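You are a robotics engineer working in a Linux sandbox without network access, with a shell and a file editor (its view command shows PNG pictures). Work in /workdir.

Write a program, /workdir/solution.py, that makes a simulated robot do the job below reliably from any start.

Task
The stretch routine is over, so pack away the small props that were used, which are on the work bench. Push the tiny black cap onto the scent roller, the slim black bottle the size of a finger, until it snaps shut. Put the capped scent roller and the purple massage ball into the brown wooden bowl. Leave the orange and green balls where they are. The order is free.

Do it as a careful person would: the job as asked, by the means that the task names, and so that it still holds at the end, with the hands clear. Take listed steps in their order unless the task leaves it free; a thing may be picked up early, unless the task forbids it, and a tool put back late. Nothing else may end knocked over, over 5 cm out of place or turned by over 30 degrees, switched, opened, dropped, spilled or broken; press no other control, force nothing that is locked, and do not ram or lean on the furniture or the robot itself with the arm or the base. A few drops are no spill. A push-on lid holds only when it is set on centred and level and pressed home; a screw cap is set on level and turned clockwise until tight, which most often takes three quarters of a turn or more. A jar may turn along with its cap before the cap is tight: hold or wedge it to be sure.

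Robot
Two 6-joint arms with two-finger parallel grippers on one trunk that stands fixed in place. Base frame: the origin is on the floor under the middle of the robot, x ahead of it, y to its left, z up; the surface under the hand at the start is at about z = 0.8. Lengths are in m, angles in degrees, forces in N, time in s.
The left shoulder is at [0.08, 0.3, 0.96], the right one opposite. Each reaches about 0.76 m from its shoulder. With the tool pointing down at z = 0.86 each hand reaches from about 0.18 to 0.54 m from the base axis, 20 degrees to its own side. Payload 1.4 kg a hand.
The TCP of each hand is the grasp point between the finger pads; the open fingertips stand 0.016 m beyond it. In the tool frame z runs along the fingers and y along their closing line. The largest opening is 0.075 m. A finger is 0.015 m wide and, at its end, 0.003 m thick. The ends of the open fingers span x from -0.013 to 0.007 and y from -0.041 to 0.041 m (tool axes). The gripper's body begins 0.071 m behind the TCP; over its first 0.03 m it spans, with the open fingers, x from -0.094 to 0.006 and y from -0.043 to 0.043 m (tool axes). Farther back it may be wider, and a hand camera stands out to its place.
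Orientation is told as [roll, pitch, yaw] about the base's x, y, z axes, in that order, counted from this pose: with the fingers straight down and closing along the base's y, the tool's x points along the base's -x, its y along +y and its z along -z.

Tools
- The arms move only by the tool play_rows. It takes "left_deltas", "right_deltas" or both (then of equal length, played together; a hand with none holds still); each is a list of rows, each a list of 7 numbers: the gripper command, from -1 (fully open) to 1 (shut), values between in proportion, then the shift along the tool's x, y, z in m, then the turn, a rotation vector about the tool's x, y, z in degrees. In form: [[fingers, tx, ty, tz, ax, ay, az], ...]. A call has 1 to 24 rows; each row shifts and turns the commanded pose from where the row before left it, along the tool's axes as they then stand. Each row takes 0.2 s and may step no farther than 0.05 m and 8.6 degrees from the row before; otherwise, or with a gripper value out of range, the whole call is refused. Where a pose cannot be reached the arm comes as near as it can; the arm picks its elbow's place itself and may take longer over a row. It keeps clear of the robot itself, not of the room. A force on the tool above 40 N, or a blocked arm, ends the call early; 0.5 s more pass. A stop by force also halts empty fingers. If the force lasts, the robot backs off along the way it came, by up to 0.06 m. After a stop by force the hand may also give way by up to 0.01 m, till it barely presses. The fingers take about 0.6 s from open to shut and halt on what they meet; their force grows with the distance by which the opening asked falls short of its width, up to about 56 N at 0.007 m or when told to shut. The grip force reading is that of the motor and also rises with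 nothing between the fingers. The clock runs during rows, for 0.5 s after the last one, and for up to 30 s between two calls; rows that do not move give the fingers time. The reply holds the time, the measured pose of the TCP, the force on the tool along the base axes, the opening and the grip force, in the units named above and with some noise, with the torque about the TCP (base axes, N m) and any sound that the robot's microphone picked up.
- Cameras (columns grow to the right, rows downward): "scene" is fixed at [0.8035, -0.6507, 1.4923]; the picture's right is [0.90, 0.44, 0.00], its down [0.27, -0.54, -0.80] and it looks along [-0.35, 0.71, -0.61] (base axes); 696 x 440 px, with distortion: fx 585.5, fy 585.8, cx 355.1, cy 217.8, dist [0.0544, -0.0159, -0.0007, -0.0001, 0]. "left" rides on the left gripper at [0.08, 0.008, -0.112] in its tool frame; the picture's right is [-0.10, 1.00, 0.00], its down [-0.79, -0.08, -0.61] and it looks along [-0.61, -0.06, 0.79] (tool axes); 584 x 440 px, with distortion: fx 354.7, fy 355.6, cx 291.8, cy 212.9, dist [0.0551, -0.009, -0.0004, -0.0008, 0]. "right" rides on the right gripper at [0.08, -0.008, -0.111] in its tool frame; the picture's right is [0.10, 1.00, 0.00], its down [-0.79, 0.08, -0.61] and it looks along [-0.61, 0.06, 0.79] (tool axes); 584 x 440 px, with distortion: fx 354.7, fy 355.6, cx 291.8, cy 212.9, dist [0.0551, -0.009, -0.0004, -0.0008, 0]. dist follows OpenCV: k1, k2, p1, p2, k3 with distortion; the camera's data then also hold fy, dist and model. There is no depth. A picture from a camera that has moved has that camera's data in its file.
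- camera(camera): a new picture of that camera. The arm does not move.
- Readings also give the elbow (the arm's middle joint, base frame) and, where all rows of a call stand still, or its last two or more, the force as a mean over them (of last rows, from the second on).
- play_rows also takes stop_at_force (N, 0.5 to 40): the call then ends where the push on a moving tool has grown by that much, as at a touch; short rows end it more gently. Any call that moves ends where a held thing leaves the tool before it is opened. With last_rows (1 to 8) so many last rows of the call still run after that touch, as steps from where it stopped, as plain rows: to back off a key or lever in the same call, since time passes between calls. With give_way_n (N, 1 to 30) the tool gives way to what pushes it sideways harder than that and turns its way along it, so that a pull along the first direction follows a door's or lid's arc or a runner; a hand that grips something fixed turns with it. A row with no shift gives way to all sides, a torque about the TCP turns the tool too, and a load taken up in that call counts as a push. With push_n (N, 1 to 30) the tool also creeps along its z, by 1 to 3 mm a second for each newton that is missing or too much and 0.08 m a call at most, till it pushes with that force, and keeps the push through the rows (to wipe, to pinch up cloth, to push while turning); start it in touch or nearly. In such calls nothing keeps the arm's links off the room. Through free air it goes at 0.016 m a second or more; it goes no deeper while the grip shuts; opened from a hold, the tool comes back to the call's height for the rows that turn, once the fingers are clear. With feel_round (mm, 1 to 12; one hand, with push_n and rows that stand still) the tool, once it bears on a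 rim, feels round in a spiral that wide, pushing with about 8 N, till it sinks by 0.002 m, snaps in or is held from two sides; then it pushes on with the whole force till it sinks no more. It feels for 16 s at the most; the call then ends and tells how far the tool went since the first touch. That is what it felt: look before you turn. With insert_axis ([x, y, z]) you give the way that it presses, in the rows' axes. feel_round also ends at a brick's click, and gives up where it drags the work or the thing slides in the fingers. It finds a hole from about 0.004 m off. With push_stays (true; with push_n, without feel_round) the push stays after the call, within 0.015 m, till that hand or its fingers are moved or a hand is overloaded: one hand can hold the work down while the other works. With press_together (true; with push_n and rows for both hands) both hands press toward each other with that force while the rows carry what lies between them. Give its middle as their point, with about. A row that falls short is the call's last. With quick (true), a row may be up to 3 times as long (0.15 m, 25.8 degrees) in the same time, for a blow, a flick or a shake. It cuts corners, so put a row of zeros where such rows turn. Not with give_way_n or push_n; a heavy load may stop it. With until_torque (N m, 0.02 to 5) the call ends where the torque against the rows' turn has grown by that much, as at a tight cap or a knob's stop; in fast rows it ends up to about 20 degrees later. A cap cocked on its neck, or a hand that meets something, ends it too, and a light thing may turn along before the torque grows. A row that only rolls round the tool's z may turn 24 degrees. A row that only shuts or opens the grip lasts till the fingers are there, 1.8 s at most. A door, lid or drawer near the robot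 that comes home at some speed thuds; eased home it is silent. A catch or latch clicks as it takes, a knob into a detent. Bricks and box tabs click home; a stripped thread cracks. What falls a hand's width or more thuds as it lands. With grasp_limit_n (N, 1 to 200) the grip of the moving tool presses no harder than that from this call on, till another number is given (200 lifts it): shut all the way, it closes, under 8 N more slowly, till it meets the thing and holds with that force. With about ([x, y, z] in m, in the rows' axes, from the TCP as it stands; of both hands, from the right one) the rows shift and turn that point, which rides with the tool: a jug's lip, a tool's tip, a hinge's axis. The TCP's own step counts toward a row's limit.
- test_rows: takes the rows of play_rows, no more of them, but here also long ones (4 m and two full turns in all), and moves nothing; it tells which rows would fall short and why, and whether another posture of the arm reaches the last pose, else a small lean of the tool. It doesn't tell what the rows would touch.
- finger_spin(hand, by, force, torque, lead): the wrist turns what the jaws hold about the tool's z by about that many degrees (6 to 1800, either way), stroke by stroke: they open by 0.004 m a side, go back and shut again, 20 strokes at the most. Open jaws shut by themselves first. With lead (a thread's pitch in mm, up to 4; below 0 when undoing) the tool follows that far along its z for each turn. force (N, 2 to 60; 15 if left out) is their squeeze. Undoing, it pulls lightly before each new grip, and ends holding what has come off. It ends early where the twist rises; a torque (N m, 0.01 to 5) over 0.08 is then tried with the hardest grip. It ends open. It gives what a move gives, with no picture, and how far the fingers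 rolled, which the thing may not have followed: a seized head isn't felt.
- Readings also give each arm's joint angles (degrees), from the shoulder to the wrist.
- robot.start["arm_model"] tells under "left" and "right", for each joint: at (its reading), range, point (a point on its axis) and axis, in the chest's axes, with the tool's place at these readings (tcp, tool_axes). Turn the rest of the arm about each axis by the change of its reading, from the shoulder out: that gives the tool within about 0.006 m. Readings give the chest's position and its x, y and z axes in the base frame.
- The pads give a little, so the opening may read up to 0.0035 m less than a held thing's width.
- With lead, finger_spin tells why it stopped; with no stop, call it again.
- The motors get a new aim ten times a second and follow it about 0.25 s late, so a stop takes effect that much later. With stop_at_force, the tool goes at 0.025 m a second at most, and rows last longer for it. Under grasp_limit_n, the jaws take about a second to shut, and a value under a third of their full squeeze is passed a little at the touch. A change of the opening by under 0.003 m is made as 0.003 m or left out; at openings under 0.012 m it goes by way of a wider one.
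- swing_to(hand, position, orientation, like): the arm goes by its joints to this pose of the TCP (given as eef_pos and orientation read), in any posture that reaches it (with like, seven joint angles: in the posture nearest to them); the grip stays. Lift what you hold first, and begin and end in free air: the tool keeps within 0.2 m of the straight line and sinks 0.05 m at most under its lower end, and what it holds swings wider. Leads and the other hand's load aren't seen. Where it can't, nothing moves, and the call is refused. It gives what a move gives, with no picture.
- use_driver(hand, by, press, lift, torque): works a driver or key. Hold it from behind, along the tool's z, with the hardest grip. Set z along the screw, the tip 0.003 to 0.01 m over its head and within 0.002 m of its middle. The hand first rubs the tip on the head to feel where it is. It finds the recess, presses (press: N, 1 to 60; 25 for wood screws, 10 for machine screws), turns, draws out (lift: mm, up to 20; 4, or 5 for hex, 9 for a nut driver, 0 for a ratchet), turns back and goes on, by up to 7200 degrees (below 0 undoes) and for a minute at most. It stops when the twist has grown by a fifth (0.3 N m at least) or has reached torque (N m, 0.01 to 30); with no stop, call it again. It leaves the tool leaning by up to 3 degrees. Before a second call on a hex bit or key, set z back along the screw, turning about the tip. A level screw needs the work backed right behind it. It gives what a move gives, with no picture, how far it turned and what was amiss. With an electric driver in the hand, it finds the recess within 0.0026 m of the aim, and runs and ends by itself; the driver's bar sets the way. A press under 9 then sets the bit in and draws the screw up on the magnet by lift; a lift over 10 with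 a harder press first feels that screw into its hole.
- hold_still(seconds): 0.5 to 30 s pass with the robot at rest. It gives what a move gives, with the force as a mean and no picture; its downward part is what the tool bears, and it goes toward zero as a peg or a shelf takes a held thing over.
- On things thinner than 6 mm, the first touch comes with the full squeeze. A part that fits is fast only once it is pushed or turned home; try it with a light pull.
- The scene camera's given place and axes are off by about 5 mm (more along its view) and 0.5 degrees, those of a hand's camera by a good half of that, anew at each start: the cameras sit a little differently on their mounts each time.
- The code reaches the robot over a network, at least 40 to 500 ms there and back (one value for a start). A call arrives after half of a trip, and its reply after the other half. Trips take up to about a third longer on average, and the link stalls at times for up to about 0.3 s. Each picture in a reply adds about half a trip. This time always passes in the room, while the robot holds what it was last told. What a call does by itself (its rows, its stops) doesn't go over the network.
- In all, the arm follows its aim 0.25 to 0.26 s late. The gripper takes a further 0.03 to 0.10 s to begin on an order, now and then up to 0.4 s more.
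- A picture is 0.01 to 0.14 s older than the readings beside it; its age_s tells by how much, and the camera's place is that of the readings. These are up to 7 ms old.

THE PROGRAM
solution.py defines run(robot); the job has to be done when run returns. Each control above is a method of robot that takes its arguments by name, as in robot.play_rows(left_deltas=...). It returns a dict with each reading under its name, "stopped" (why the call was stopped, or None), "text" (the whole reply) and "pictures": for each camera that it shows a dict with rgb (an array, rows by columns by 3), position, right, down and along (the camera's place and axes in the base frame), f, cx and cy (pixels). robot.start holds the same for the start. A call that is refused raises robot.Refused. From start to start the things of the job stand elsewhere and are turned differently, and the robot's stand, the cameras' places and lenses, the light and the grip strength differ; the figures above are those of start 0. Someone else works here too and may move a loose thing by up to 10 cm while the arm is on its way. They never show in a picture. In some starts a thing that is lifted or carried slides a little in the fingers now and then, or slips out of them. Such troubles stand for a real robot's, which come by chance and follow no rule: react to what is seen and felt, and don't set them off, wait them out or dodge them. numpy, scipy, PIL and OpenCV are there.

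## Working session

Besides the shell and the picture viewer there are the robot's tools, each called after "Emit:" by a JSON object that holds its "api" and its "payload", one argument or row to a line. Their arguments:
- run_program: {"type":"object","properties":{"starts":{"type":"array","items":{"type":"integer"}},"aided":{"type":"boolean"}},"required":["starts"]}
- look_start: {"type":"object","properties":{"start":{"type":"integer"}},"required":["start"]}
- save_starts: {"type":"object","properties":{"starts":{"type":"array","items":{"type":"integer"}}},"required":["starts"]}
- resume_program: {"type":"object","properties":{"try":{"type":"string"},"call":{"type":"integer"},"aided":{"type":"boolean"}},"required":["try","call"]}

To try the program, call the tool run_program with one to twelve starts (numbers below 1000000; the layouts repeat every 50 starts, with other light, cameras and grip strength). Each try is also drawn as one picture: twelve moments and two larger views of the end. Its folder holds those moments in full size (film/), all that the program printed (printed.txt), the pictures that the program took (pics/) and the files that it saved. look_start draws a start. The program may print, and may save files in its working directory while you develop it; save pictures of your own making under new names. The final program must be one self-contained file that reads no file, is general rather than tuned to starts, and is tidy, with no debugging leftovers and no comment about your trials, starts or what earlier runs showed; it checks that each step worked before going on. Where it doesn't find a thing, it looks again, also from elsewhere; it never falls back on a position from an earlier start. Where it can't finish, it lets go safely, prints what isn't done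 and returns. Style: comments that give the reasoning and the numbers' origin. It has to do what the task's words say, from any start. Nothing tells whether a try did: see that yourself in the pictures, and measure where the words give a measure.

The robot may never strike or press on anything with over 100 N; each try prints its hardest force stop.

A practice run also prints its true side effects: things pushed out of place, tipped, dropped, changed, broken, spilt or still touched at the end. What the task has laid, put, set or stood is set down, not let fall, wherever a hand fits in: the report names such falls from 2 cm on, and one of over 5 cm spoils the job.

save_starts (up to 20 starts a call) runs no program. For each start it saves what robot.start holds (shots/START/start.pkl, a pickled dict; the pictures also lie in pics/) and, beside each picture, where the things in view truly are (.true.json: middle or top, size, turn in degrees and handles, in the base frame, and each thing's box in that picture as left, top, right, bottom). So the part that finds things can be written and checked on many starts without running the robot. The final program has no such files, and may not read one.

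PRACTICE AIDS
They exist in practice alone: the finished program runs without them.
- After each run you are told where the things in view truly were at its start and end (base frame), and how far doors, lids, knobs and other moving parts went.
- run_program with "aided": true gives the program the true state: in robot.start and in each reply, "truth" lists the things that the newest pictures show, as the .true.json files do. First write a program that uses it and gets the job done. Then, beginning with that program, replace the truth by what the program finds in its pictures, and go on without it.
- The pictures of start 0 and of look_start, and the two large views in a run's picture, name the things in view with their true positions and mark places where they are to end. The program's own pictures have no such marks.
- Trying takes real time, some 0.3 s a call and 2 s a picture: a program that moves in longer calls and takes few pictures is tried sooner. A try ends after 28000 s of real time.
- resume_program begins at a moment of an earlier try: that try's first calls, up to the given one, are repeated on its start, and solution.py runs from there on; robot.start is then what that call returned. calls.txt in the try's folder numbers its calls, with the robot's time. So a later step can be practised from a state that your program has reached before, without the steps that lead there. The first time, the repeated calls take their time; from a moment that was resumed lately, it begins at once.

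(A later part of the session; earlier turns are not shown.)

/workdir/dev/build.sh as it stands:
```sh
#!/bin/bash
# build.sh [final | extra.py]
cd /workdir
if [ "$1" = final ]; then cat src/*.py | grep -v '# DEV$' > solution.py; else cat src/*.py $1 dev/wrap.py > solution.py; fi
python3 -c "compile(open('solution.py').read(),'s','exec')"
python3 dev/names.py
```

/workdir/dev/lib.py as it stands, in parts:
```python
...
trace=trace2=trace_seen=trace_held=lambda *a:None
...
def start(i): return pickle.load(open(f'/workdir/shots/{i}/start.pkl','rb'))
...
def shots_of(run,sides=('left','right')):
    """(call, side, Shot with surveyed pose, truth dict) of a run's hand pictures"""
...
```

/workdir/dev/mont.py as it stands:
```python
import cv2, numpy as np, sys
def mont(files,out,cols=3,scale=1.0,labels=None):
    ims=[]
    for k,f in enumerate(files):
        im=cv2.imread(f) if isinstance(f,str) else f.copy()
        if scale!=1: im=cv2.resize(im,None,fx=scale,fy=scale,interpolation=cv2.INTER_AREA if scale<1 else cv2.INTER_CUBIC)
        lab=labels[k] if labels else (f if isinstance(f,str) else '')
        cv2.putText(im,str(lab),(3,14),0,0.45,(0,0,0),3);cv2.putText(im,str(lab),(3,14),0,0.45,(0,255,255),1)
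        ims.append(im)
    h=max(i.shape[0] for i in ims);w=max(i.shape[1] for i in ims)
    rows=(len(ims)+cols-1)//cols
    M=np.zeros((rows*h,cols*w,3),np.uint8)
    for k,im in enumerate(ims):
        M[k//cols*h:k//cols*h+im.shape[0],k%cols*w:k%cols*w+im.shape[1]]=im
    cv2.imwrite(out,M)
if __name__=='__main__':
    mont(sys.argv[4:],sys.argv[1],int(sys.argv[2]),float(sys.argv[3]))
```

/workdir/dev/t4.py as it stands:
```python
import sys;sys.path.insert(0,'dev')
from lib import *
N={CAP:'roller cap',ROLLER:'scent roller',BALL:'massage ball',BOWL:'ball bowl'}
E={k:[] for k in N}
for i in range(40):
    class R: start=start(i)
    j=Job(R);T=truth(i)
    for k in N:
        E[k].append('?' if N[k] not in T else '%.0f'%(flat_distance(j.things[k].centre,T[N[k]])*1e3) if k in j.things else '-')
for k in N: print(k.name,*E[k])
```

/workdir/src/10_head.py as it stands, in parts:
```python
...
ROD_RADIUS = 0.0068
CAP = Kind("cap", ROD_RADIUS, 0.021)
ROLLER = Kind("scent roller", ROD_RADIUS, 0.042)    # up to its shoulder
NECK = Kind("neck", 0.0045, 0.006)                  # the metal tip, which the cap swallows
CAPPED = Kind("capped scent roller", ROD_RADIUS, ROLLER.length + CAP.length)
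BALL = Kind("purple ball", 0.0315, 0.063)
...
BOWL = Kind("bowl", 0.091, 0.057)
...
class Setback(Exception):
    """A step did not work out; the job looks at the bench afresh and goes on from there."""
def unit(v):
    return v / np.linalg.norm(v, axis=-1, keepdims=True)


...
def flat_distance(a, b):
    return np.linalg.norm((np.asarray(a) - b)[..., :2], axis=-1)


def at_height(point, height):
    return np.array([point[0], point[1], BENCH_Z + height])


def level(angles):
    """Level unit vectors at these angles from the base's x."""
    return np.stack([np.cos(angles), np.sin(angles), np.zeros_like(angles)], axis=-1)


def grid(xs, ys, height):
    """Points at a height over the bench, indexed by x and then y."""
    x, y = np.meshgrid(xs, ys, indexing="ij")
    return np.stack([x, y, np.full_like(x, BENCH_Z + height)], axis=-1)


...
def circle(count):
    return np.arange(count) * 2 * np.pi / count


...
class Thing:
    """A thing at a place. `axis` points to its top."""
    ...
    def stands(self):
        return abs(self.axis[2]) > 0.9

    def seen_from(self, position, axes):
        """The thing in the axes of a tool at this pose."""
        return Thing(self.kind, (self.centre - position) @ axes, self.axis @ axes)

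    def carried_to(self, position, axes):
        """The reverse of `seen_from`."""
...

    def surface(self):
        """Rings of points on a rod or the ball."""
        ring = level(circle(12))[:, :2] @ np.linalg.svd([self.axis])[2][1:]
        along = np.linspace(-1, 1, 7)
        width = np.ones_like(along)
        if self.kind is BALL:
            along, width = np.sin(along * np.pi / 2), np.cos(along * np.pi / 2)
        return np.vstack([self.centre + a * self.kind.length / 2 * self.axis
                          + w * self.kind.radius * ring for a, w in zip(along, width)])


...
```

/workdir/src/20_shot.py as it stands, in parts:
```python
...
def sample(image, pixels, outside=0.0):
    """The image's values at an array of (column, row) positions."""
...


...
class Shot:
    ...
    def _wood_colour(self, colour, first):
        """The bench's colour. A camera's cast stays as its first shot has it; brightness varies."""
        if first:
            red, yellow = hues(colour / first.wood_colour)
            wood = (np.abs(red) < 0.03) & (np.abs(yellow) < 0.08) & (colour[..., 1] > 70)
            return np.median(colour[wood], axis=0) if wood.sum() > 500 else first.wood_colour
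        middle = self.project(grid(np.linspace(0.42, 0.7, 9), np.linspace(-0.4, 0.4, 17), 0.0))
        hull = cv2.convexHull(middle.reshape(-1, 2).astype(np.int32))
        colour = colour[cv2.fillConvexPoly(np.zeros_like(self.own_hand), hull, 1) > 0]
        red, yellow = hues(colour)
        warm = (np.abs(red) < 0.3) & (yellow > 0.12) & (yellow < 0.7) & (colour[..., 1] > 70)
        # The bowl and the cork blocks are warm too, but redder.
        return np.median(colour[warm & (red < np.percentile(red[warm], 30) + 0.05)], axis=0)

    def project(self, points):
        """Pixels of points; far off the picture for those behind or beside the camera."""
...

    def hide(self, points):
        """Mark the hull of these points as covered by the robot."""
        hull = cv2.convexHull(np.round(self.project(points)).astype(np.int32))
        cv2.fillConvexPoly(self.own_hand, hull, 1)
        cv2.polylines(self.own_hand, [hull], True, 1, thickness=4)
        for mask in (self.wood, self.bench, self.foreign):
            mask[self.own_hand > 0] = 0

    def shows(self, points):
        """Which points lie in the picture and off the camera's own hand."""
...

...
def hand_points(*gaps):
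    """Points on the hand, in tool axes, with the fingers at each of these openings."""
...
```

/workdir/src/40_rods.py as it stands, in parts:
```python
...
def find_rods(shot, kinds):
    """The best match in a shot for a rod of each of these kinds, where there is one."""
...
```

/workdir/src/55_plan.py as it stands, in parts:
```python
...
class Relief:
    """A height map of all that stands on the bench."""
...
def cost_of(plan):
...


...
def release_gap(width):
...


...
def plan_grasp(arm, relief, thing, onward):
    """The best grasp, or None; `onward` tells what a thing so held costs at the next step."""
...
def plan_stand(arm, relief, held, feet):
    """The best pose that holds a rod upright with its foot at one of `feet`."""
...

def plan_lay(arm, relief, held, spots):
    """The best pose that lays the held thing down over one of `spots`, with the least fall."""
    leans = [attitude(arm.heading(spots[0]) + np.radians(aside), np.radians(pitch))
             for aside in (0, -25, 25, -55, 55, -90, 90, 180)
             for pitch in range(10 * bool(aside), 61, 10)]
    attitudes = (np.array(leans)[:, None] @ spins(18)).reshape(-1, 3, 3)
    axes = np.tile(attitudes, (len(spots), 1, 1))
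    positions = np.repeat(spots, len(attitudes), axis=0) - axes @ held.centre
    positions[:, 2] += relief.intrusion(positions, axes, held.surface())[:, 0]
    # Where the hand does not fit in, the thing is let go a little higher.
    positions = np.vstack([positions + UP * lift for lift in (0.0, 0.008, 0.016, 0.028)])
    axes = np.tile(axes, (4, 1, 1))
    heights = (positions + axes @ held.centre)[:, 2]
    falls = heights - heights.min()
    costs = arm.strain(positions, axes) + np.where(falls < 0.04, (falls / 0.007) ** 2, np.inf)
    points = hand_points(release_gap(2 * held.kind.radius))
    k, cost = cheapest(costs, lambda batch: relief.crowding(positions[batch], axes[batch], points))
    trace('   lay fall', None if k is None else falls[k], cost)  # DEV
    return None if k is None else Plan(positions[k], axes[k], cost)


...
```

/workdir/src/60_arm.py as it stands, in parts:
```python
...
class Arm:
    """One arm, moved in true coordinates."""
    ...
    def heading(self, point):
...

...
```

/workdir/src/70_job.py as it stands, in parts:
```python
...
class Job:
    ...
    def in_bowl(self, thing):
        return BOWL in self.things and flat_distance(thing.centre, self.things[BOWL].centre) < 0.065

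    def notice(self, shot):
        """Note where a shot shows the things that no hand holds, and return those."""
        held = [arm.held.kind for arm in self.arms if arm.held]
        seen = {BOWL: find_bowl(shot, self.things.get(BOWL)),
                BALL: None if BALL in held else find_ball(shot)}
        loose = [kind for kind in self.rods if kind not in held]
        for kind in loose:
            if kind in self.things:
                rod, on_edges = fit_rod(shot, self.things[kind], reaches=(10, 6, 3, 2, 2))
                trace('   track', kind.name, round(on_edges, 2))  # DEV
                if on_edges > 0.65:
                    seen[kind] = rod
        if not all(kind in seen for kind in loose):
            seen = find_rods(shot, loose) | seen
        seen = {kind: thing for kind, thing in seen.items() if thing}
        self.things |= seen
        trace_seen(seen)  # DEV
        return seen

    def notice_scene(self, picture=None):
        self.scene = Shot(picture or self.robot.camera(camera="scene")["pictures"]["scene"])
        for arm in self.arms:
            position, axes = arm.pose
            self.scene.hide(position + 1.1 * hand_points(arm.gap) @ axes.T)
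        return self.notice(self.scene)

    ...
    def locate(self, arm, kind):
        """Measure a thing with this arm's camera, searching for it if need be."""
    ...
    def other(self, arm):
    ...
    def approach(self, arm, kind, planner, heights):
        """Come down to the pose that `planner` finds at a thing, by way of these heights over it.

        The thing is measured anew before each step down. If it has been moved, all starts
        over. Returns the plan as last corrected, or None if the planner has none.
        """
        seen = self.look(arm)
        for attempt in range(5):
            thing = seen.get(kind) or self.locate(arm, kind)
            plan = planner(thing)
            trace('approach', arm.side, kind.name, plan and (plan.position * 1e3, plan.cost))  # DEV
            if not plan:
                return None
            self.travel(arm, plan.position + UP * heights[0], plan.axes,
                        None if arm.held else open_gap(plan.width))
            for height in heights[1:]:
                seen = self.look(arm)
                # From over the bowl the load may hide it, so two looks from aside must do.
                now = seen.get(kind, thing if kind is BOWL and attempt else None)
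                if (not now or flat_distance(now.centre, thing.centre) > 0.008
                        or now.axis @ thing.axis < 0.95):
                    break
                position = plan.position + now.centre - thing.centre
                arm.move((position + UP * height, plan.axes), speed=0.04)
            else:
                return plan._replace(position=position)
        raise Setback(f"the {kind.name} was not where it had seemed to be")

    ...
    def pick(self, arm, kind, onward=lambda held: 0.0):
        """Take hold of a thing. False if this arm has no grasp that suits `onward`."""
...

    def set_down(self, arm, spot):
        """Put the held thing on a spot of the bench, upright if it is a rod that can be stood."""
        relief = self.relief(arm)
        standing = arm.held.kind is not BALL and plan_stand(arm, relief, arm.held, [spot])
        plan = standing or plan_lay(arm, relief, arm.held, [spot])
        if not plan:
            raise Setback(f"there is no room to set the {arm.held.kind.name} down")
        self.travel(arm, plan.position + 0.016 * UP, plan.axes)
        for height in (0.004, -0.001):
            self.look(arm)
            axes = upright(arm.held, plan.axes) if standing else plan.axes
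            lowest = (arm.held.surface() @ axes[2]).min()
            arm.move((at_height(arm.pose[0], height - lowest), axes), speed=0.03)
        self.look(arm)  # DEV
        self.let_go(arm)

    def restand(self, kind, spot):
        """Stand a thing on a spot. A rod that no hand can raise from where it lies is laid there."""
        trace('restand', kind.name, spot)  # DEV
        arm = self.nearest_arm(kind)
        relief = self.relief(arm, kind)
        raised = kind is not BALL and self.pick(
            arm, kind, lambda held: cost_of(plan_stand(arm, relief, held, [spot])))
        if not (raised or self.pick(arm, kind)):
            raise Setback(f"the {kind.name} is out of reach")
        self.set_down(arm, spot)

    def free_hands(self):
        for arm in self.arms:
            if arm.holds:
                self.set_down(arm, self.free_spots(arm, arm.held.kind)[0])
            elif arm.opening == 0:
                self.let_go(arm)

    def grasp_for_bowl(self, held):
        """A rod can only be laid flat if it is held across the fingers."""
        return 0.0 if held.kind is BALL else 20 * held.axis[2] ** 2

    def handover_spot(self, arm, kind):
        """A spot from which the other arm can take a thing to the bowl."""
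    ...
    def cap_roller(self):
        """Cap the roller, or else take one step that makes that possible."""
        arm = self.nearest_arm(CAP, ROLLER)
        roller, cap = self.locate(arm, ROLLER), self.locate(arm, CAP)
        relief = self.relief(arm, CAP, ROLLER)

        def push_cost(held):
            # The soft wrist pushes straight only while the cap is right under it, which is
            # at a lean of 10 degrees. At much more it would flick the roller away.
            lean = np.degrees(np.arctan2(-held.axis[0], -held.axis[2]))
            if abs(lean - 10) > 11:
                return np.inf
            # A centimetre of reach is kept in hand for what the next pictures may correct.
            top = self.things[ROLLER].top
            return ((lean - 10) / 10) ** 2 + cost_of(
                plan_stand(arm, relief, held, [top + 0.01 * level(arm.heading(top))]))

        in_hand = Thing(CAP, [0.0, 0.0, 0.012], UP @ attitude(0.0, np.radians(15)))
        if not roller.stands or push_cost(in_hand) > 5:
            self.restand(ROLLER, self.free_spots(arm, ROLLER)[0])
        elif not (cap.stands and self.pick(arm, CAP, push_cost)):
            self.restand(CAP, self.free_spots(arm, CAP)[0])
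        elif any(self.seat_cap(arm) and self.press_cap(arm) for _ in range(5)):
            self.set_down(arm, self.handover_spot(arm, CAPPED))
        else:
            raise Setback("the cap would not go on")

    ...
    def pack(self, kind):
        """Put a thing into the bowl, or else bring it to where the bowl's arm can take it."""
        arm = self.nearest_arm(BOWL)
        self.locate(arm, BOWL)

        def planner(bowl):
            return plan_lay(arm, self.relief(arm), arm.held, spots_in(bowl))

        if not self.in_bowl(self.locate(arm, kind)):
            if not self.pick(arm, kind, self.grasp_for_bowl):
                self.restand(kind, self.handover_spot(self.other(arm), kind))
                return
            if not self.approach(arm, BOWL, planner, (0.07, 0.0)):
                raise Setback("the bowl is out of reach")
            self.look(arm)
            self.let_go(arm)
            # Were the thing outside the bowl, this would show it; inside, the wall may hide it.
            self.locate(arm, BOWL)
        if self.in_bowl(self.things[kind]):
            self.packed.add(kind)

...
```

View /tmp/m.png

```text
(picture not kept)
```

```bash
cd /workdir/dev && cat > t23.py <<'EOF'
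from lib import *
def hull_mask(shot,pts):
    return cv2.fillConvexPoly(np.zeros_like(shot.own_hand),cv2.convexHull(np.round(shot.project(pts)).astype(np.int32)),1)
def neck(shot,rod):
    out=[]
    body=cv2.dilate(hull_mask(shot,rod.surface()),np.ones((3,3),np.uint8))
    for end,face in ((rod.foot,-rod.axis),(rod.top,rod.axis)):
        m=(hull_mask(shot,Thing(NECK,end+face*NECK.length/2,face).surface())>0)&(body==0)&(shot.own_hand==0)
        out.append((int(m.sum()),round(float(np.percentile(shot.yellow[m],25)),2) if m.any() else None))
    return out
def bore(shot,rod):
    face=rod.axis*np.sign((shot.origin-rod.centre)@rod.axis)
    end=rod.centre+face*CAP.length/2
    ring=level(circle(24))[:,:2]@np.linalg.svd([face])[2][1:]
    v=lambda r:sample(shot.value,shot.project(end+r*ring))
    d=np.linalg.norm(shot.origin-end);c=(shot.origin-end)@face/d
    return round(c,2),round(0.002*shot.focal/d,1),round(float(np.percentile(v(.0028),20)/np.percentile(v(.0056),20)),2),round(float(np.percentile(v(.0028),20))),shot.shows(end+.006*ring).mean()
for run in sys.argv[1:]:
    for k,side,s,T in shots_of(run,('right',)):
        for kind,rod in find_rods(s,[CAP,ROLLER]).items():
            if kind is ROLLER and not rod.stands:
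                if (T['scent roller']-rod.centre)@rod.axis<0: rod.axis=-rod.axis
                print(run,k,'neck',neck(s,rod))
            if kind is CAP: print(run,k,'cap','stands' if rod.stands else 'LYING',*bore(s,rod))
EOF
python3 t23.py 015_start0 015_start6 014_start0 013_start1 013_start18 013_start39 012_start2 012_start4 012_start9 012_start11| sort -k3,4 -s
```

```text
015_start0 40 cap LYING 0.55 2.4 0.2 8 1.0
015_start0 43 cap LYING 0.0 3.5 0.96 65 1.0
015_start0 45 cap LYING 0.22 3.6 0.38 24 1.0
015_start0 47 cap LYING 0.35 3.6 0.15 9 1.0
015_start0 49 cap LYING 0.19 3.6 0.42 29 1.0
015_start0 51 cap LYING 0.04 3.6 1.05 78 1.0
015_start0 55 cap LYING -0.0 4.2 0.97 70 1.0
015_start0 59 cap LYING 0.26 4.2 0.3 19 1.0
015_start0 63 cap LYING 0.43 4.3 0.16 8 1.0
015_start0 67 cap LYING 0.23 4.3 0.26 18 1.0
015_start0 71 cap LYING 0.05 4.2 1.24 61 1.0
015_start6 39 cap LYING 0.54 2.4 0.21 9 1.0
015_start6 42 cap LYING -0.03 3.6 0.95 61 1.0
015_start6 44 cap LYING 0.25 3.6 0.41 27 1.0
015_start6 46 cap LYING 0.37 3.6 0.21 12 1.0
015_start6 48 cap LYING 0.18 3.6 0.54 36 1.0
015_start6 50 cap LYING 0.06 3.6 1.17 81 1.0
015_start6 54 cap LYING -0.03 4.1 1.04 62 1.0
015_start6 58 cap LYING 0.29 4.3 0.33 20 1.0
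015_start6 62 cap LYING 0.44 4.3 0.17 9 1.0
015_start6 66 cap LYING 0.21 4.2 0.35 23 1.0
015_start0 5 cap stands 0.83 2.6 0.97 60 1.0
015_start0 23 cap stands 0.8 2.4 0.92 53 1.0
015_start0 26 cap stands 0.32 4.6 1.12 78 1.0
015_start0 28 cap stands 0.09 4.9 1.36 120 1.0
015_start6 5 cap stands 0.89 2.8 0.95 56 1.0
015_start6 18 cap stands 0.6 3.2 1.09 105 1.0
015_start6 22 cap stands 0.82 2.5 0.92 51 1.0
015_start6 25 cap stands 0.31 4.6 1.08 73 1.0
015_start6 27 cap stands 0.09 4.8 1.3 120 1.0
014_start0 5 cap stands 0.84 2.6 0.97 60 1.0
014_start0 23 cap stands 0.8 2.5 0.93 53 1.0
014_start0 26 cap stands 0.25 4.6 1.14 94 1.0
014_start0 28 cap stands 0.03 4.9 1.16 123 1.0
013_start1 10 cap stands 0.71 2.2 0.9 43 0.7083333333333334
013_start1 32 cap stands 0.96 3.0 0.92 42 1.0
013_start1 34 cap stands 0.82 2.5 0.89 42 1.0
013_start1 37 cap stands 0.81 4.2 0.96 40 1.0
013_start1 39 cap stands 0.72 5.0 0.94 26 1.0
013_start18 5 cap stands 0.77 2.7 0.92 53 1.0
013_start18 7 cap stands 0.73 2.4 0.94 49 1.0
013_start18 21 cap stands 0.13 3.1 1.15 123 1.0
013_start18 23 cap stands 0.07 3.1 1.12 133 1.0
013_start18 25 cap stands 0.05 3.1 1.08 132 1.0
013_start18 29 cap stands 0.67 2.1 0.93 52 1.0
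013_start18 31 cap stands 0.74 2.4 0.93 52 1.0
013_start18 34 cap stands 0.69 4.4 0.96 42 1.0
013_start18 36 cap stands 0.56 5.0 1.02 47 1.0
013_start39 7 cap stands 0.81 2.5 0.88 41 1.0
013_start39 27 cap stands 0.84 2.6 0.91 34 1.0
013_start39 29 cap stands 0.8 2.5 0.87 38 1.0
013_start39 32 cap stands 0.7 4.3 0.95 45 1.0
013_start39 34 cap stands 0.58 5.0 1.02 39 1.0
012_start2 5 cap stands 0.92 3.0 0.92 45 1.0
012_start2 7 cap stands 0.81 2.5 0.88 47 1.0
012_start2 21 cap stands 0.53 4.7 2.78 47 0.75
012_start2 23 cap stands 0.51 4.8 inf 50 0.7083333333333334
012_start2 27 cap stands 0.8 2.5 0.93 42 1.0
012_start2 29 cap stands 0.81 2.5 0.88 42 1.0
012_start2 32 cap stands 0.8 4.2 0.93 43 1.0
012_start2 34 cap stands 0.71 4.9 0.97 35 1.0
012_start4 5 cap stands 0.65 2.0 0.93 57 1.0
012_start4 7 cap stands 0.66 2.1 0.91 54 1.0
012_start4 10 cap stands 0.55 3.1 0.96 58 0.7083333333333334
012_start4 12 cap stands 0.44 3.3 1.03 61 0.7083333333333334
012_start4 27 cap stands 0.58 1.8 0.92 64 1.0
012_start4 29 cap stands 0.66 2.1 0.9 50 1.0
012_start4 32 cap stands 0.54 4.3 1.0 56 1.0
012_start4 34 cap stands 0.37 4.8 1.1 71 1.0
012_start4 49 cap stands 0.76 2.3 0.88 60 1.0
012_start4 51 cap stands 0.81 2.5 0.91 53 1.0
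012_start4 54 cap stands 0.81 4.1 0.98 47 1.0
012_start4 56 cap stands 0.73 4.9 0.92 42 1.0
012_start9 5 cap stands 0.9 2.9 0.94 48 1.0
012_start9 7 cap stands 0.81 2.5 0.91 41 1.0
012_start9 19 cap stands 0.38 3.8 1.1 58 1.0
012_start9 21 cap stands 0.32 3.9 1.13 71 1.0
012_start9 23 cap stands 0.3 3.9 1.21 65 1.0
012_start9 30 cap stands 0.8 2.4 0.93 39 1.0
012_start9 33 cap stands 0.8 4.0 0.99 42 1.0
012_start9 35 cap stands 0.72 4.7 0.99 35 1.0
012_start9 128 cap stands 0.78 2.4 0.92 31 1.0
012_start9 130 cap stands 0.8 2.4 0.91 44 1.0
012_start9 133 cap stands 0.8 4.0 0.97 41 1.0
012_start9 135 cap stands 0.7 4.7 0.98 32 1.0
012_start11 7 cap stands 0.81 2.5 0.97 44 1.0
012_start11 10 cap stands 0.84 4.1 0.98 36 1.0
012_start11 15 cap stands 0.81 2.5 0.95 42 1.0
012_start11 23 cap stands 0.8 2.5 0.97 49 1.0
012_start11 31 cap stands 0.81 2.5 0.96 42 1.0
012_start11 34 cap stands 0.84 4.1 0.97 39 1.0
012_start4 21 neck [(0, None), (0, None)]
012_start4 32 neck [(0, None), (0, None)]
012_start4 34 neck [(0, None), (0, None)]
015_start0 23 neck [(110, -0.03), (90, -0.18)]
014_start0 23 neck [(121, -0.03), (93, -0.16)]
015_start0 36 neck [(149, -0.04), (238, -0.21)]
015_start0 47 neck [(196, 0.01), (156, -0.21)]
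015_start6 46 neck [(200, 0.02), (148, -0.22)]
015_start6 25 neck [(247, -0.01), (146, -0.21)]
015_start0 63 neck [(269, -0.01), (209, -0.22)]
015_start6 62 neck [(280, 0.03), (208, -0.23)]
015_start6 35 neck [(298, -0.0), (210, -0.23)]/workdir/dev/t23.py:17: RuntimeWarning: divide by zero encountered in scalar divide
  return round(c,2),round(0.002*shot.focal/d,1),round(float(np.percentile(v(.0028),20)/np.percentile(v(.0056),20)),2),round(float(np.percentile(v(.0028),20))),shot.shows(end+.006*ring).mean()
```

```bash
cd /workdir && python3 - <<'EOF'
import re
def sub(f,a,b):
    s=open(f).read(); assert s.count(a)==1,(f,a,s.count(a)); open(f,'w').write(s.replace(a,b))
sub('src/10_head.py','''        return abs(self.axis[2]) > 0.9

''','''        return abs(self.axis[2]) > 0.9

    @property
    def erect(self):
        return self.axis[2] > 0.9

''')
sub('src/10_head.py','''    def surface(self):
        """Rings of points on a rod or the ball."""
        ring = level(circle(12))[:, :2] @ np.linalg.svd([self.axis])[2][1:]
        along''','''    def ring(self, count):
        """Unit vectors all round the axis."""
        return level(circle(count))[:, :2] @ np.linalg.svd([self.axis])[2][1:]

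    def surface(self):
        """Rings of points on a rod or the ball."""
        ring = self.ring(12)
        along''')
sub('src/20_shot.py','''    def hide(self, points):
        """Mark the hull of these points as covered by the robot."""
        hull = cv2.convexHull(np.round(self.project(points)).astype(np.int32))
        cv2.fillConvexPoly(self.own_hand, hull, 1)
        cv2.polylines(self.own_hand, [hull], True, 1, thickness=4)
        for mask''','''    def covered_by(self, points, margin=0):
        """The pixels within `margin` of the points' hull."""
        hull = cv2.convexHull(np.round(self.project(points)).reshape(-1, 2).astype(np.int32))
        mask = cv2.fillConvexPoly(np.zeros(self.value.shape, np.uint8), hull, 1)
        return cv2.polylines(mask, [hull], True, 1, thickness=max(2 * margin, 1)) > 0

    def hide(self, points):
        """Mark the hull of these points as covered by the robot."""
        self.own_hand[self.covered_by(points, 2)] = 1
        for mask''')
sub('src/20_shot.py','''        middle = self.project(grid(np.linspace(0.42, 0.7, 9), np.linspace(-0.4, 0.4, 17), 0.0))
        hull = cv2.convexHull(middle.reshape(-1, 2).astype(np.int32))
        colour = colour[cv2.fillConvexPoly(np.zeros_like(self.own_hand), hull, 1) > 0]
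''','''        middle = grid(np.linspace(0.42, 0.7, 9), np.linspace(-0.4, 0.4, 17), 0.0)
        colour = colour[self.covered_by(middle)]
''')
s=open('src/40_rods.py').read()
s+='''def looks_reversed(shot, rod):
    """Whether a shot from close by shows that the rod's top is at the other end."""
    view = shot.origin - rod.centre
    if np.linalg.norm(view) > 0.4:
        return False
    if rod.kind is CAP:
        face = rod.axis * np.sign(view @ rod.axis)
        end = rod.centre + face * CAP.length / 2
        bore, rim = (end + radius * rod.ring(24) for radius in (0.0028, 0.0056))
        if not shot.shows(rim).all():
            return False
        bore, rim = (np.percentile(sample(shot.value, shot.project(ring)), 20)
                     for ring in (bore, rim))
        # The bore has 0.15 to 0.4 of its rim's brightness, the closed end 0.85 or more.
        # Seen edge-on, either end looks closed.
        if face @ rod.axis > 0:
            return bore < 0.6 * rim
        return bore > 0.8 * rim and unit(view) @ face > 0.4
    if rod.kind is ROLLER and not rod.stands:
        # The neck is about 0.2 less yellow than the bench.
        free = ~shot.covered_by(rod.surface(), 1) & (shot.own_hand == 0)
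        greyness = []
        for way in (-1, 1):
            neck = Thing(NECK, rod.centre + way * rod.axis * (ROLLER.length + NECK.length) / 2,
                         rod.axis)
            yellow = shot.yellow[free & shot.covered_by(neck.surface())]
            greyness.append(-np.percentile(yellow, 25) if len(yellow) > 20 else 0.1)
        return greyness[0] > greyness[1] + 0.06
    return False


'''
open('src/40_rods.py','w').write(s)
EOF
cat dev/t9.py
```

```text
from lib import *
import lib
class R: pass
def desc(arm,p):
    if p is None: return 'NONE'
    q=np.degrees(arm.joints_for(p.position,p.axes)[0]);return 'c%.0f l%d b%d'%(p.cost,np.degrees(np.arccos(-p.axes[2,2]))+.5,q[2]-13.8)
for i in range(40):
    r=R();r.start=start(i);A=Arm(r,'right');L=Arm(r,'left');T=truth(i)
    cap,rol,ball,bowl=[Thing.standing(k,T[n]) for k,n in ((CAP,'roller cap'),(ROLLER,'scent roller'),(BALL,'massage ball'),(BOWL,'ball bowl'))]
    r2=Relief([ball,bowl],[A.shot])
    g=plan_grasp(A,Relief([cap,ball,bowl],[A.shot]),rol,lambda h:0);s='rol %.2f '%flat_distance(rol.centre,A.base)+desc(A,g);bad=cost_of(g)>5
    falls=[];lib.trace=lambda *a:falls.append(a[1])
    ax=attitude(0,np.radians(55));c=Thing.standing(CAPPED,[.5,0]);h=c.seen_from(at_height(c.centre,.054)-ax@[-.001,0,.009],ax)
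    p=plan_lay(L,r2,h,spots_in(bowl));s+=' | lay '+desc(L,p)
    if p: c=h.carried_to(p.position,p.axes);c=Thing(CAPPED,at_height(c.centre,.013),unit(c.axis*[1,1,0]))
    g=plan_grasp(L,Relief([bowl],[L.shot]),ball,lambda h:0);s+=' | ball '+desc(L,g)
    p=plan_lay(L,Relief([bowl,c],[]),Thing(BALL,[-.003,0,0.004]),spots_in(bowl));s+=' -> '+desc(L,p)
    falls=(np.array(falls,float)*1e3).round()
    if bad or 'NONE' in s or cost_of(g)>5 or falls.max()>15: print(i,s,falls,'%.2f'%flat_distance(bowl.centre,L.base))
```

```bash
cd /workdir && sed -i 's/greyness\[1\] + 0.06/greyness[1] + 0.05/' src/40_rods.py && cd dev && cat > t24.py <<'EOF'
from lib import *
class R: pass
r=R();r.start=start(0);A=Arm(r,'right')
rel=Relief([],[])
for kind in (CAP,ROLLER):
  for place in ([.46,-.09],[.5,-.3],[.6,-.2],[.38,-.2]):
    spot=at_height([.46,-.12],0);out=[];t=time.time()
    for a in range(0,360,30):
        th=Thing(kind,at_height(place,ROD_RADIUS),level(A.heading(place)+np.radians(a)))
        g=plan_grasp(A,rel,th,lambda h:cost_of(plan_stand(A,rel,h,[spot])))
        out.append('%3.0f'%cost_of(g))
    print(kind.name[:3],place,*out,'%.1fs'%((time.time()-t)/12))
EOF
python3 t24.py
```

```text
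cap [0.46, -0.09] inf inf  12   8   9   9   7   9   9   8  12 inf 0.1s
cap [0.5, -0.3] inf inf  12   8   9   9   7   9   9   8  12 inf 0.1s
cap [0.6, -0.2] inf inf inf  12   9   8   7   8   9  12 inf inf 0.0s
cap [0.38, -0.2] inf  11   8   8   9   9   7   9   9   8   8  11 0.1s
sce [0.46, -0.09] inf inf  11   7   8   8   7   8   8   7  11 inf 0.1s
sce [0.5, -0.3] inf inf  11   7   8   8   7   8   8   7  11 inf 0.1s
sce [0.6, -0.2] inf inf inf  11   8   8   7   8   8  11 inf inf 0.0s
sce [0.38, -0.2] inf  10   7   6   7   8   7   8   8   6   7  10 0.1s
```

```bash
cd /workdir && cat > dev/ed.py <<'EOF'
def sub(f,a,b):
    f='/workdir/src/'+f; s=open(f).read(); assert s.count(a)==1,(f,a,s.count(a)); open(f,'w').write(s.replace(a,b))
def between(f,a,b,new):
    f='/workdir/src/'+f; s=open(f).read(); i=s.index(a); j=s.index(b,i); open(f,'w').write(s[:i]+new+s[j:])
EOF
cd dev && python3 - <<'EOF'
from ed import *
sub('55_plan.py','''def plan_lay(arm, relief, held, spots):
    """The best pose that lays the held thing down over one of `spots`, with the least fall."""''','''def plan_lay(arm, relief, held, spots, pointing=(0.0, 0.0, 0.0)):
    """The best pose that lays the held thing down over one of `spots`, with the least fall.

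    `pointing` is the way that its top should point, if that matters.
    """''')
sub('55_plan.py','''np.inf)
    points = hand_points(release_gap(2''','''np.inf)
    costs -= 5 * (axes @ held.axis) @ pointing
    points = hand_points(release_gap(2''')
sub('70_job.py','''        seen = {kind: thing for kind, thing in seen.items() if thing}
        self.things |= seen
''','''        seen = {kind: thing for kind, thing in seen.items() if thing}
        for kind in seen.keys() & self.rods:
            rod = seen[kind]
            if rod.axis @ self.things.get(kind, rod).axis < -0.5:
                rod.axis = -rod.axis
            if looks_reversed(shot, rod):
                rod.axis = -rod.axis
        self.things |= seen
        if BOWL in seen:
            self.packed -= {kind for kind, thing in seen.items() if not self.in_bowl(thing)}
''')
sub('70_job.py','''        return BOWL in self.things and flat_distance(thing.centre, self.things[BOWL].centre) < 0.065
''','''        bowl = self.things.get(BOWL)
        return bowl and flat_distance(thing.centre, bowl.centre) < 0.058 + thing.kind.radius
''')
between('70_job.py','    def set_down(','        if not plan:\n            raise Setback(f"there is no room','''    def set_down(self, arm, spot):
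        """Put the held thing on a spot of the bench, upright if it is a rod that can be stood.

        A rod that cannot is laid with its top to the robot, as it can be raised from there.
        """
        relief = self.relief(arm)
        standing = arm.held.kind is not BALL and plan_stand(arm, relief, arm.held, [spot])
        plan = standing or plan_lay(arm, relief, arm.held, [spot], -level(arm.heading(spot)))
''')
between('70_job.py','    def restand(','    def free_hands','''    def relocate(self, arm, kind, spot):
        """Take a thing to a spot, by a grasp that lets a rod be stood there if there is one."""
        trace('relocate', kind.name, spot)  # DEV
        thing = self.locate(arm, kind)
        if kind is not CAPPED and not thing.stands:
            # Which end is the top only shows from some sides.
            for aside in (0.13, -0.13):
                self.view(arm, thing.centre, aside)
        relief = self.relief(arm, kind)

        def onward(held):
            standing = kind is not BALL and plan_stand(arm, relief, held, [spot])
            return min(cost_of(standing), 25 + self.laying_cost(held))

        if not self.pick(arm, kind, onward):
            raise Setback(f"the {kind.name} is out of reach")
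        self.set_down(arm, spot)

''')
s=open('../src/70_job.py').read()
s=s.replace('grasp_for_bowl','laying_cost').replace('self.restand(ROLLER, ','self.relocate(arm, ROLLER, ').replace('self.restand(CAP, ','self.relocate(arm, CAP, ').replace('cap.stands and','cap.erect and')
s=s.replace('''                self.restand(kind, self.handover_spot(self.other(arm), kind))
''','''                helper = self.other(arm)
                self.relocate(helper, kind, self.handover_spot(helper, kind))
''')
open('../src/70_job.py','w').write(s)
EOF
./build.sh; python3 t4.py | tail -5
```

```text
cap 7 - 450 14 12 9 9 2 5 10 3 3 11 - 8 6 7 5 6 6 - 7 4 11 6 6 4 1 11 11 6 3 - 7 19 6 8 14 7 5
scent roller 6 8 12 14 14 7 9 1 3 9 4 3 13 9 8 6 7 4 8 6 17 5 4 10 6 5 5 3 11 11 7 3 5 6 18 7 6 13 7 5
purple ball 15 5 16 17 13 6 2 4 11 7 9 6 15 16 2 4 6 4 10 10 18 9 7 10 9 14 7 2 6 10 3 3 8 9 23 5 13 20 11 3
bowl 8 11 20 10 3 9 13 5 3 9 3 4 8 9 11 7 13 11 18 4 17 7 3 5 4 3 3 6 8 9 6 3 5 8 21 11 5 12 4 9
```

Emit:
{"api": "run_program", "payload": {
  "starts": [5,24,32,18],
  "aided": true
}}

```text
start 5: the program ran to its end; ended at 1300 s after 712 calls; force stops 0; side effects: none; picture: runs/016_start5/film.png
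truly, at the start (base frame, m): scent roller middle [0.743, -0.074, 0.824], turned 49.0 degrees; massage ball middle [0.489, -0.067, 0.831], turned -92.0 degrees; ball bowl middle [0.754, 0.123, 0.828], turned -90.0 degrees; roller cap middle [0.5, -0.17, 0.81], turned 0.0 degrees; add key middle [0.631, -0.355, 0.859], slid to -0.0 (shut 0.0, open 0.002); hold timer middle [0.625, -0.395, 0.829], turned -90.0 degrees; start key middle [0.631, -0.395, 0.859], slid to -0.0 (shut 0.0, open 0.002); clear key middle [0.631, -0.435, 0.859], slid to -0.0 (shut 0.0, open 0.002); strap ring middle [0.597, -0.495, 0.802], turned 0.0 degrees; sponge middle [0.725, -0.375, 0.816]; yoga block middle [0.715, 0.435, 0.838], turned -9.0 degrees; mat spray trigger middle [0.81, -0.369, 0.98], turned to -0.0 degrees (shut 0.0, open 20.0)
truly, at the end (base frame, m): scent roller middle [0.729, 0.138, 0.813], turned 153.0 degrees; massage ball middle [0.537, 0.112, 0.831], turned -79.0 degrees; ball bowl middle [0.754, 0.123, 0.828], turned -90.0 degrees; strap ring middle [0.597, -0.495, 0.802], turned 0.0 degrees; clear key middle [0.631, -0.435, 0.859], slid to -0.0 (shut 0.0, open 0.002); start key middle [0.631, -0.395, 0.859], slid to -0.0 (shut 0.0, open 0.002); hold timer middle [0.625, -0.395, 0.829], turned -90.0 degrees; add key middle [0.631, -0.355, 0.859], slid to -0.0 (shut 0.0, open 0.002); yoga block middle [0.715, 0.435, 0.838], turned -9.0 degrees; sponge middle [0.725, -0.375, 0.816]
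truly, parts that move: add key slides from 0 (shut) to 2 (open) mm: -0 at the start, -0 to -0 on the way, -0 at the end; start key slides from 0 (shut) to 2 (open) mm: -0 at the start, -0 to -0 on the way, -0 at the end; clear key slides from 0 (shut) to 2 (open) mm: -0 at the start, -0 to -0 on the way, -0 at the end; mat spray trigger turns from 0 (shut) to 20 (open) degrees: -0 at the start, -0 to -0 on the way, -0 at the end; middle bench drawer slides from 0 (shut) to 360 (open) mm: 0 at the start, 0 to 0 on the way, 0 at the end
Setback: the bowl is out of reach.
Setback: the bowl is out of reach.
Setback: the bowl is out of reach.
Setback: the left arm stopped: stopped in row 11 (left hand): the arm was blocked; the commanded pose is now the measured one.
Setback: the bowl is out of reach.
Setback: the capped scent roller is nowhere to be seen.
Setback: the capped scent roller is nowhere to be seen.
Setback: the capped scent roller is nowhere to be seen.
Setback: the capped scent roller is nowhere to be seen.
Setback: the capped scent roller is nowhere to be seen.
Setback: the capped scent roller is nowhere to be seen.
Setback: the bowl is out of reach.
Not done: the capped scent roller is not in the bowl.
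Not done: the purple ball is not in the bowl.

start 24: the program ran to its end; ended at 567 s after 296 calls; force stops 0; side effects: none; picture: runs/016_start24/film.png
truly, at the start (base frame, m): scent roller middle [0.618, -0.211, 0.824], turned -8.0 degrees; massage ball middle [0.532, -0.012, 0.831], turned 174.0 degrees; ball bowl middle [0.792, 0.096, 0.828], turned -2.0 degrees; roller cap middle [0.5, -0.22, 0.81], turned 0.0 degrees; add key middle [0.631, -0.405, 0.859], slid to -0.0 (shut 0.0, open 0.002); hold timer middle [0.625, -0.445, 0.829], turned -90.0 degrees; start key middle [0.631, -0.445, 0.859], slid to -0.0 (shut 0.0, open 0.002); clear key middle [0.631, -0.485, 0.859], slid to -0.0 (shut 0.0, open 0.002); strap ring middle [0.597, -0.545, 0.802], turned 0.0 degrees; yoga block middle [0.715, 0.385, 0.838], turned -9.0 degrees; sponge middle [0.725, -0.425, 0.816]; mat spray trigger middle [0.81, -0.419, 0.98], turned to -0.0 degrees (shut 0.0, open 20.0)
truly, at the end (base frame, m): scent roller middle [0.817, 0.136, 0.813], turned 48.0 degrees; massage ball middle [0.51, 0.249, 0.831], turned 97.0 degrees; ball bowl middle [0.792, 0.096, 0.828], turned -2.0 degrees; start key middle [0.631, -0.445, 0.859], slid to -0.0 (shut 0.0, open 0.002); add key middle [0.631, -0.405, 0.859], slid to -0.0 (shut 0.0, open 0.002); hold timer middle [0.625, -0.445, 0.829], turned -90.0 degrees; clear key middle [0.631, -0.485, 0.859], slid to -0.0 (shut 0.0, open 0.002); strap ring middle [0.597, -0.545, 0.802], turned 0.0 degrees; yoga block middle [0.715, 0.385, 0.838], turned -9.0 degrees; sponge middle [0.725, -0.425, 0.816]
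truly, parts that move: add key slides from 0 (shut) to 2 (open) mm: -0 at the start, -0 to -0 on the way, -0 at the end; start key slides from 0 (shut) to 2 (open) mm: -0 at the start, -0 to -0 on the way, -0 at the end; clear key slides from 0 (shut) to 2 (open) mm: -0 at the start, -0 to -0 on the way, -0 at the end; mat spray trigger turns from 0 (shut) to 20 (open) degrees: -0 at the start, -0 to -0 on the way, -0 at the end; middle bench drawer slides from 0 (shut) to 360 (open) mm: 0 at the start, 0 to 0 on the way, 0 at the end
Setback: the bowl is out of reach.
Setback: the bowl is out of reach.
Setback: the bowl is out of reach.
Setback: the bowl is out of reach.
Setback: the bowl is out of reach.
Setback: the bowl is out of reach.
Not done: the purple ball is not in the bowl.

start 32: the program ran to its end; ended at 179 s after 95 calls; force stops 0; side effects: none; picture: runs/016_start32/film.png
truly, at the start (base frame, m): scent roller middle [0.653, -0.244, 0.824], turned -98.0 degrees; massage ball middle [0.428, -0.16, 0.831], turned -114.0 degrees; ball bowl middle [0.571, 0.107, 0.828], turned 18.0 degrees; roller cap middle [0.45, -0.22, 0.81], turned 0.0 degrees; add key middle [0.581, -0.405, 0.859], slid to -0.0 (shut 0.0, open 0.002); start key middle [0.581, -0.445, 0.859], slid to -0.0 (shut 0.0, open 0.002); hold timer middle [0.575, -0.445, 0.829], turned -90.0 degrees; clear key middle [0.581, -0.485, 0.859], slid to -0.0 (shut 0.0, open 0.002); yoga block middle [0.665, 0.385, 0.838], turned -9.0 degrees; strap ring middle [0.547, -0.545, 0.802], turned 0.0 degrees; sponge middle [0.675, -0.425, 0.816]; middle bench drawer middle [0.5, -0.05, 0.668], slid to 0.0 (shut 0.0, open 0.36); mat spray trigger middle [0.76, -0.419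, 0.98], turned to -0.0 degrees (shut 0.0, open 20.0); mat spray middle [0.79, -0.415, 0.912], turned 8.0 degrees
truly, at the end (base frame, m): scent roller middle [0.431, -0.03, 0.824], turned -68.0 degrees; massage ball middle [0.549, 0.105, 0.837], turned -71.0 degrees; ball bowl middle [0.571, 0.107, 0.828], turned 18.0 degrees; start key middle [0.581, -0.445, 0.859], slid to -0.0 (shut 0.0, open 0.002); roller cap middle [0.45, -0.22, 0.81], turned 0.0 degrees; add key middle [0.581, -0.405, 0.859], slid to -0.0 (shut 0.0, open 0.002); clear key middle [0.581, -0.485, 0.859], slid to -0.0 (shut 0.0, open 0.002); hold timer middle [0.575, -0.445, 0.829], turned -90.0 degrees; strap ring middle [0.547, -0.545, 0.802], turned 0.0 degrees; yoga block middle [0.665, 0.385, 0.838], turned -9.0 degrees; sponge middle [0.675, -0.425, 0.816]
truly, parts that move: add key slides from 0 (shut) to 2 (open) mm: -0 at the start, -0 to -0 on the way, -0 at the end; start key slides from 0 (shut) to 2 (open) mm: -0 at the start, -0 to -0 on the way, -0 at the end; clear key slides from 0 (shut) to 2 (open) mm: -0 at the start, -0 to -0 on the way, -0 at the end; middle bench drawer slides from 0 (shut) to 360 (open) mm: 0 at the start, 0 to 0 on the way, 0 at the end; mat spray trigger turns from 0 (shut) to 20 (open) degrees: -0 at the start, -0 to -0 on the way, -0 at the end
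Setback: the cap is out of reach.
Setback: the cap is out of reach.
Setback: the cap is out of reach.
Setback: the cap is out of reach.
Setback: the cap is out of reach.
Setback: the cap is out of reach.
Not done: the scent roller is neither capped nor in the bowl.

start 18: the program ran to its end; ended at 209 s after 128 calls; force stops 0; side effects: none; picture: runs/016_start18/film.png
truly, at the start (base frame, m): scent roller middle [0.669, -0.009, 0.824], turned 64.0 degrees; massage ball middle [0.44, 0.103, 0.831], turned 49.0 degrees; ball bowl middle [0.746, 0.225, 0.828], turned -118.0 degrees; strap ring middle [0.647, -0.395, 0.802], turned 0.0 degrees; hold timer middle [0.675, -0.295, 0.829], turned -90.0 degrees; roller cap middle [0.55, -0.07, 0.81], turned 0.0 degrees; middle bench drawer middle [0.6, 0.1, 0.668], slid to 0.0 (shut 0.0, open 0.36); yoga block middle [0.765, 0.535, 0.838], turned -9.0 degrees
truly, at the end (base frame, m): scent roller middle [0.788, 0.208, 0.813], turned 179.0 degrees; massage ball middle [0.749, 0.217, 0.837], turned 80.0 degrees; ball bowl middle [0.746, 0.225, 0.828], turned -118.0 degrees; start key middle [0.681, -0.295, 0.859], slid to -0.0 (shut 0.0, open 0.002); hold timer middle [0.675, -0.295, 0.829], turned -90.0 degrees; add key middle [0.681, -0.255, 0.859], slid to -0.0 (shut 0.0, open 0.002)
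truly, parts that move: middle bench drawer slides from 0 (shut) to 360 (open) mm: 0 at the start, 0 to 0 on the way, 0 at the end; add key slides from 0 (shut) to 2 (open) mm: -0 at the start, -0 to -0 on the way, -0 at the end; start key slides from 0 (shut) to 2 (open) mm: -0 at the start, -0 to -0 on the way, -0 at the end; clear key slides from 0 (shut) to 2 (open) mm: -0 at the start, -0 to -0 on the way, -0 at the end
```

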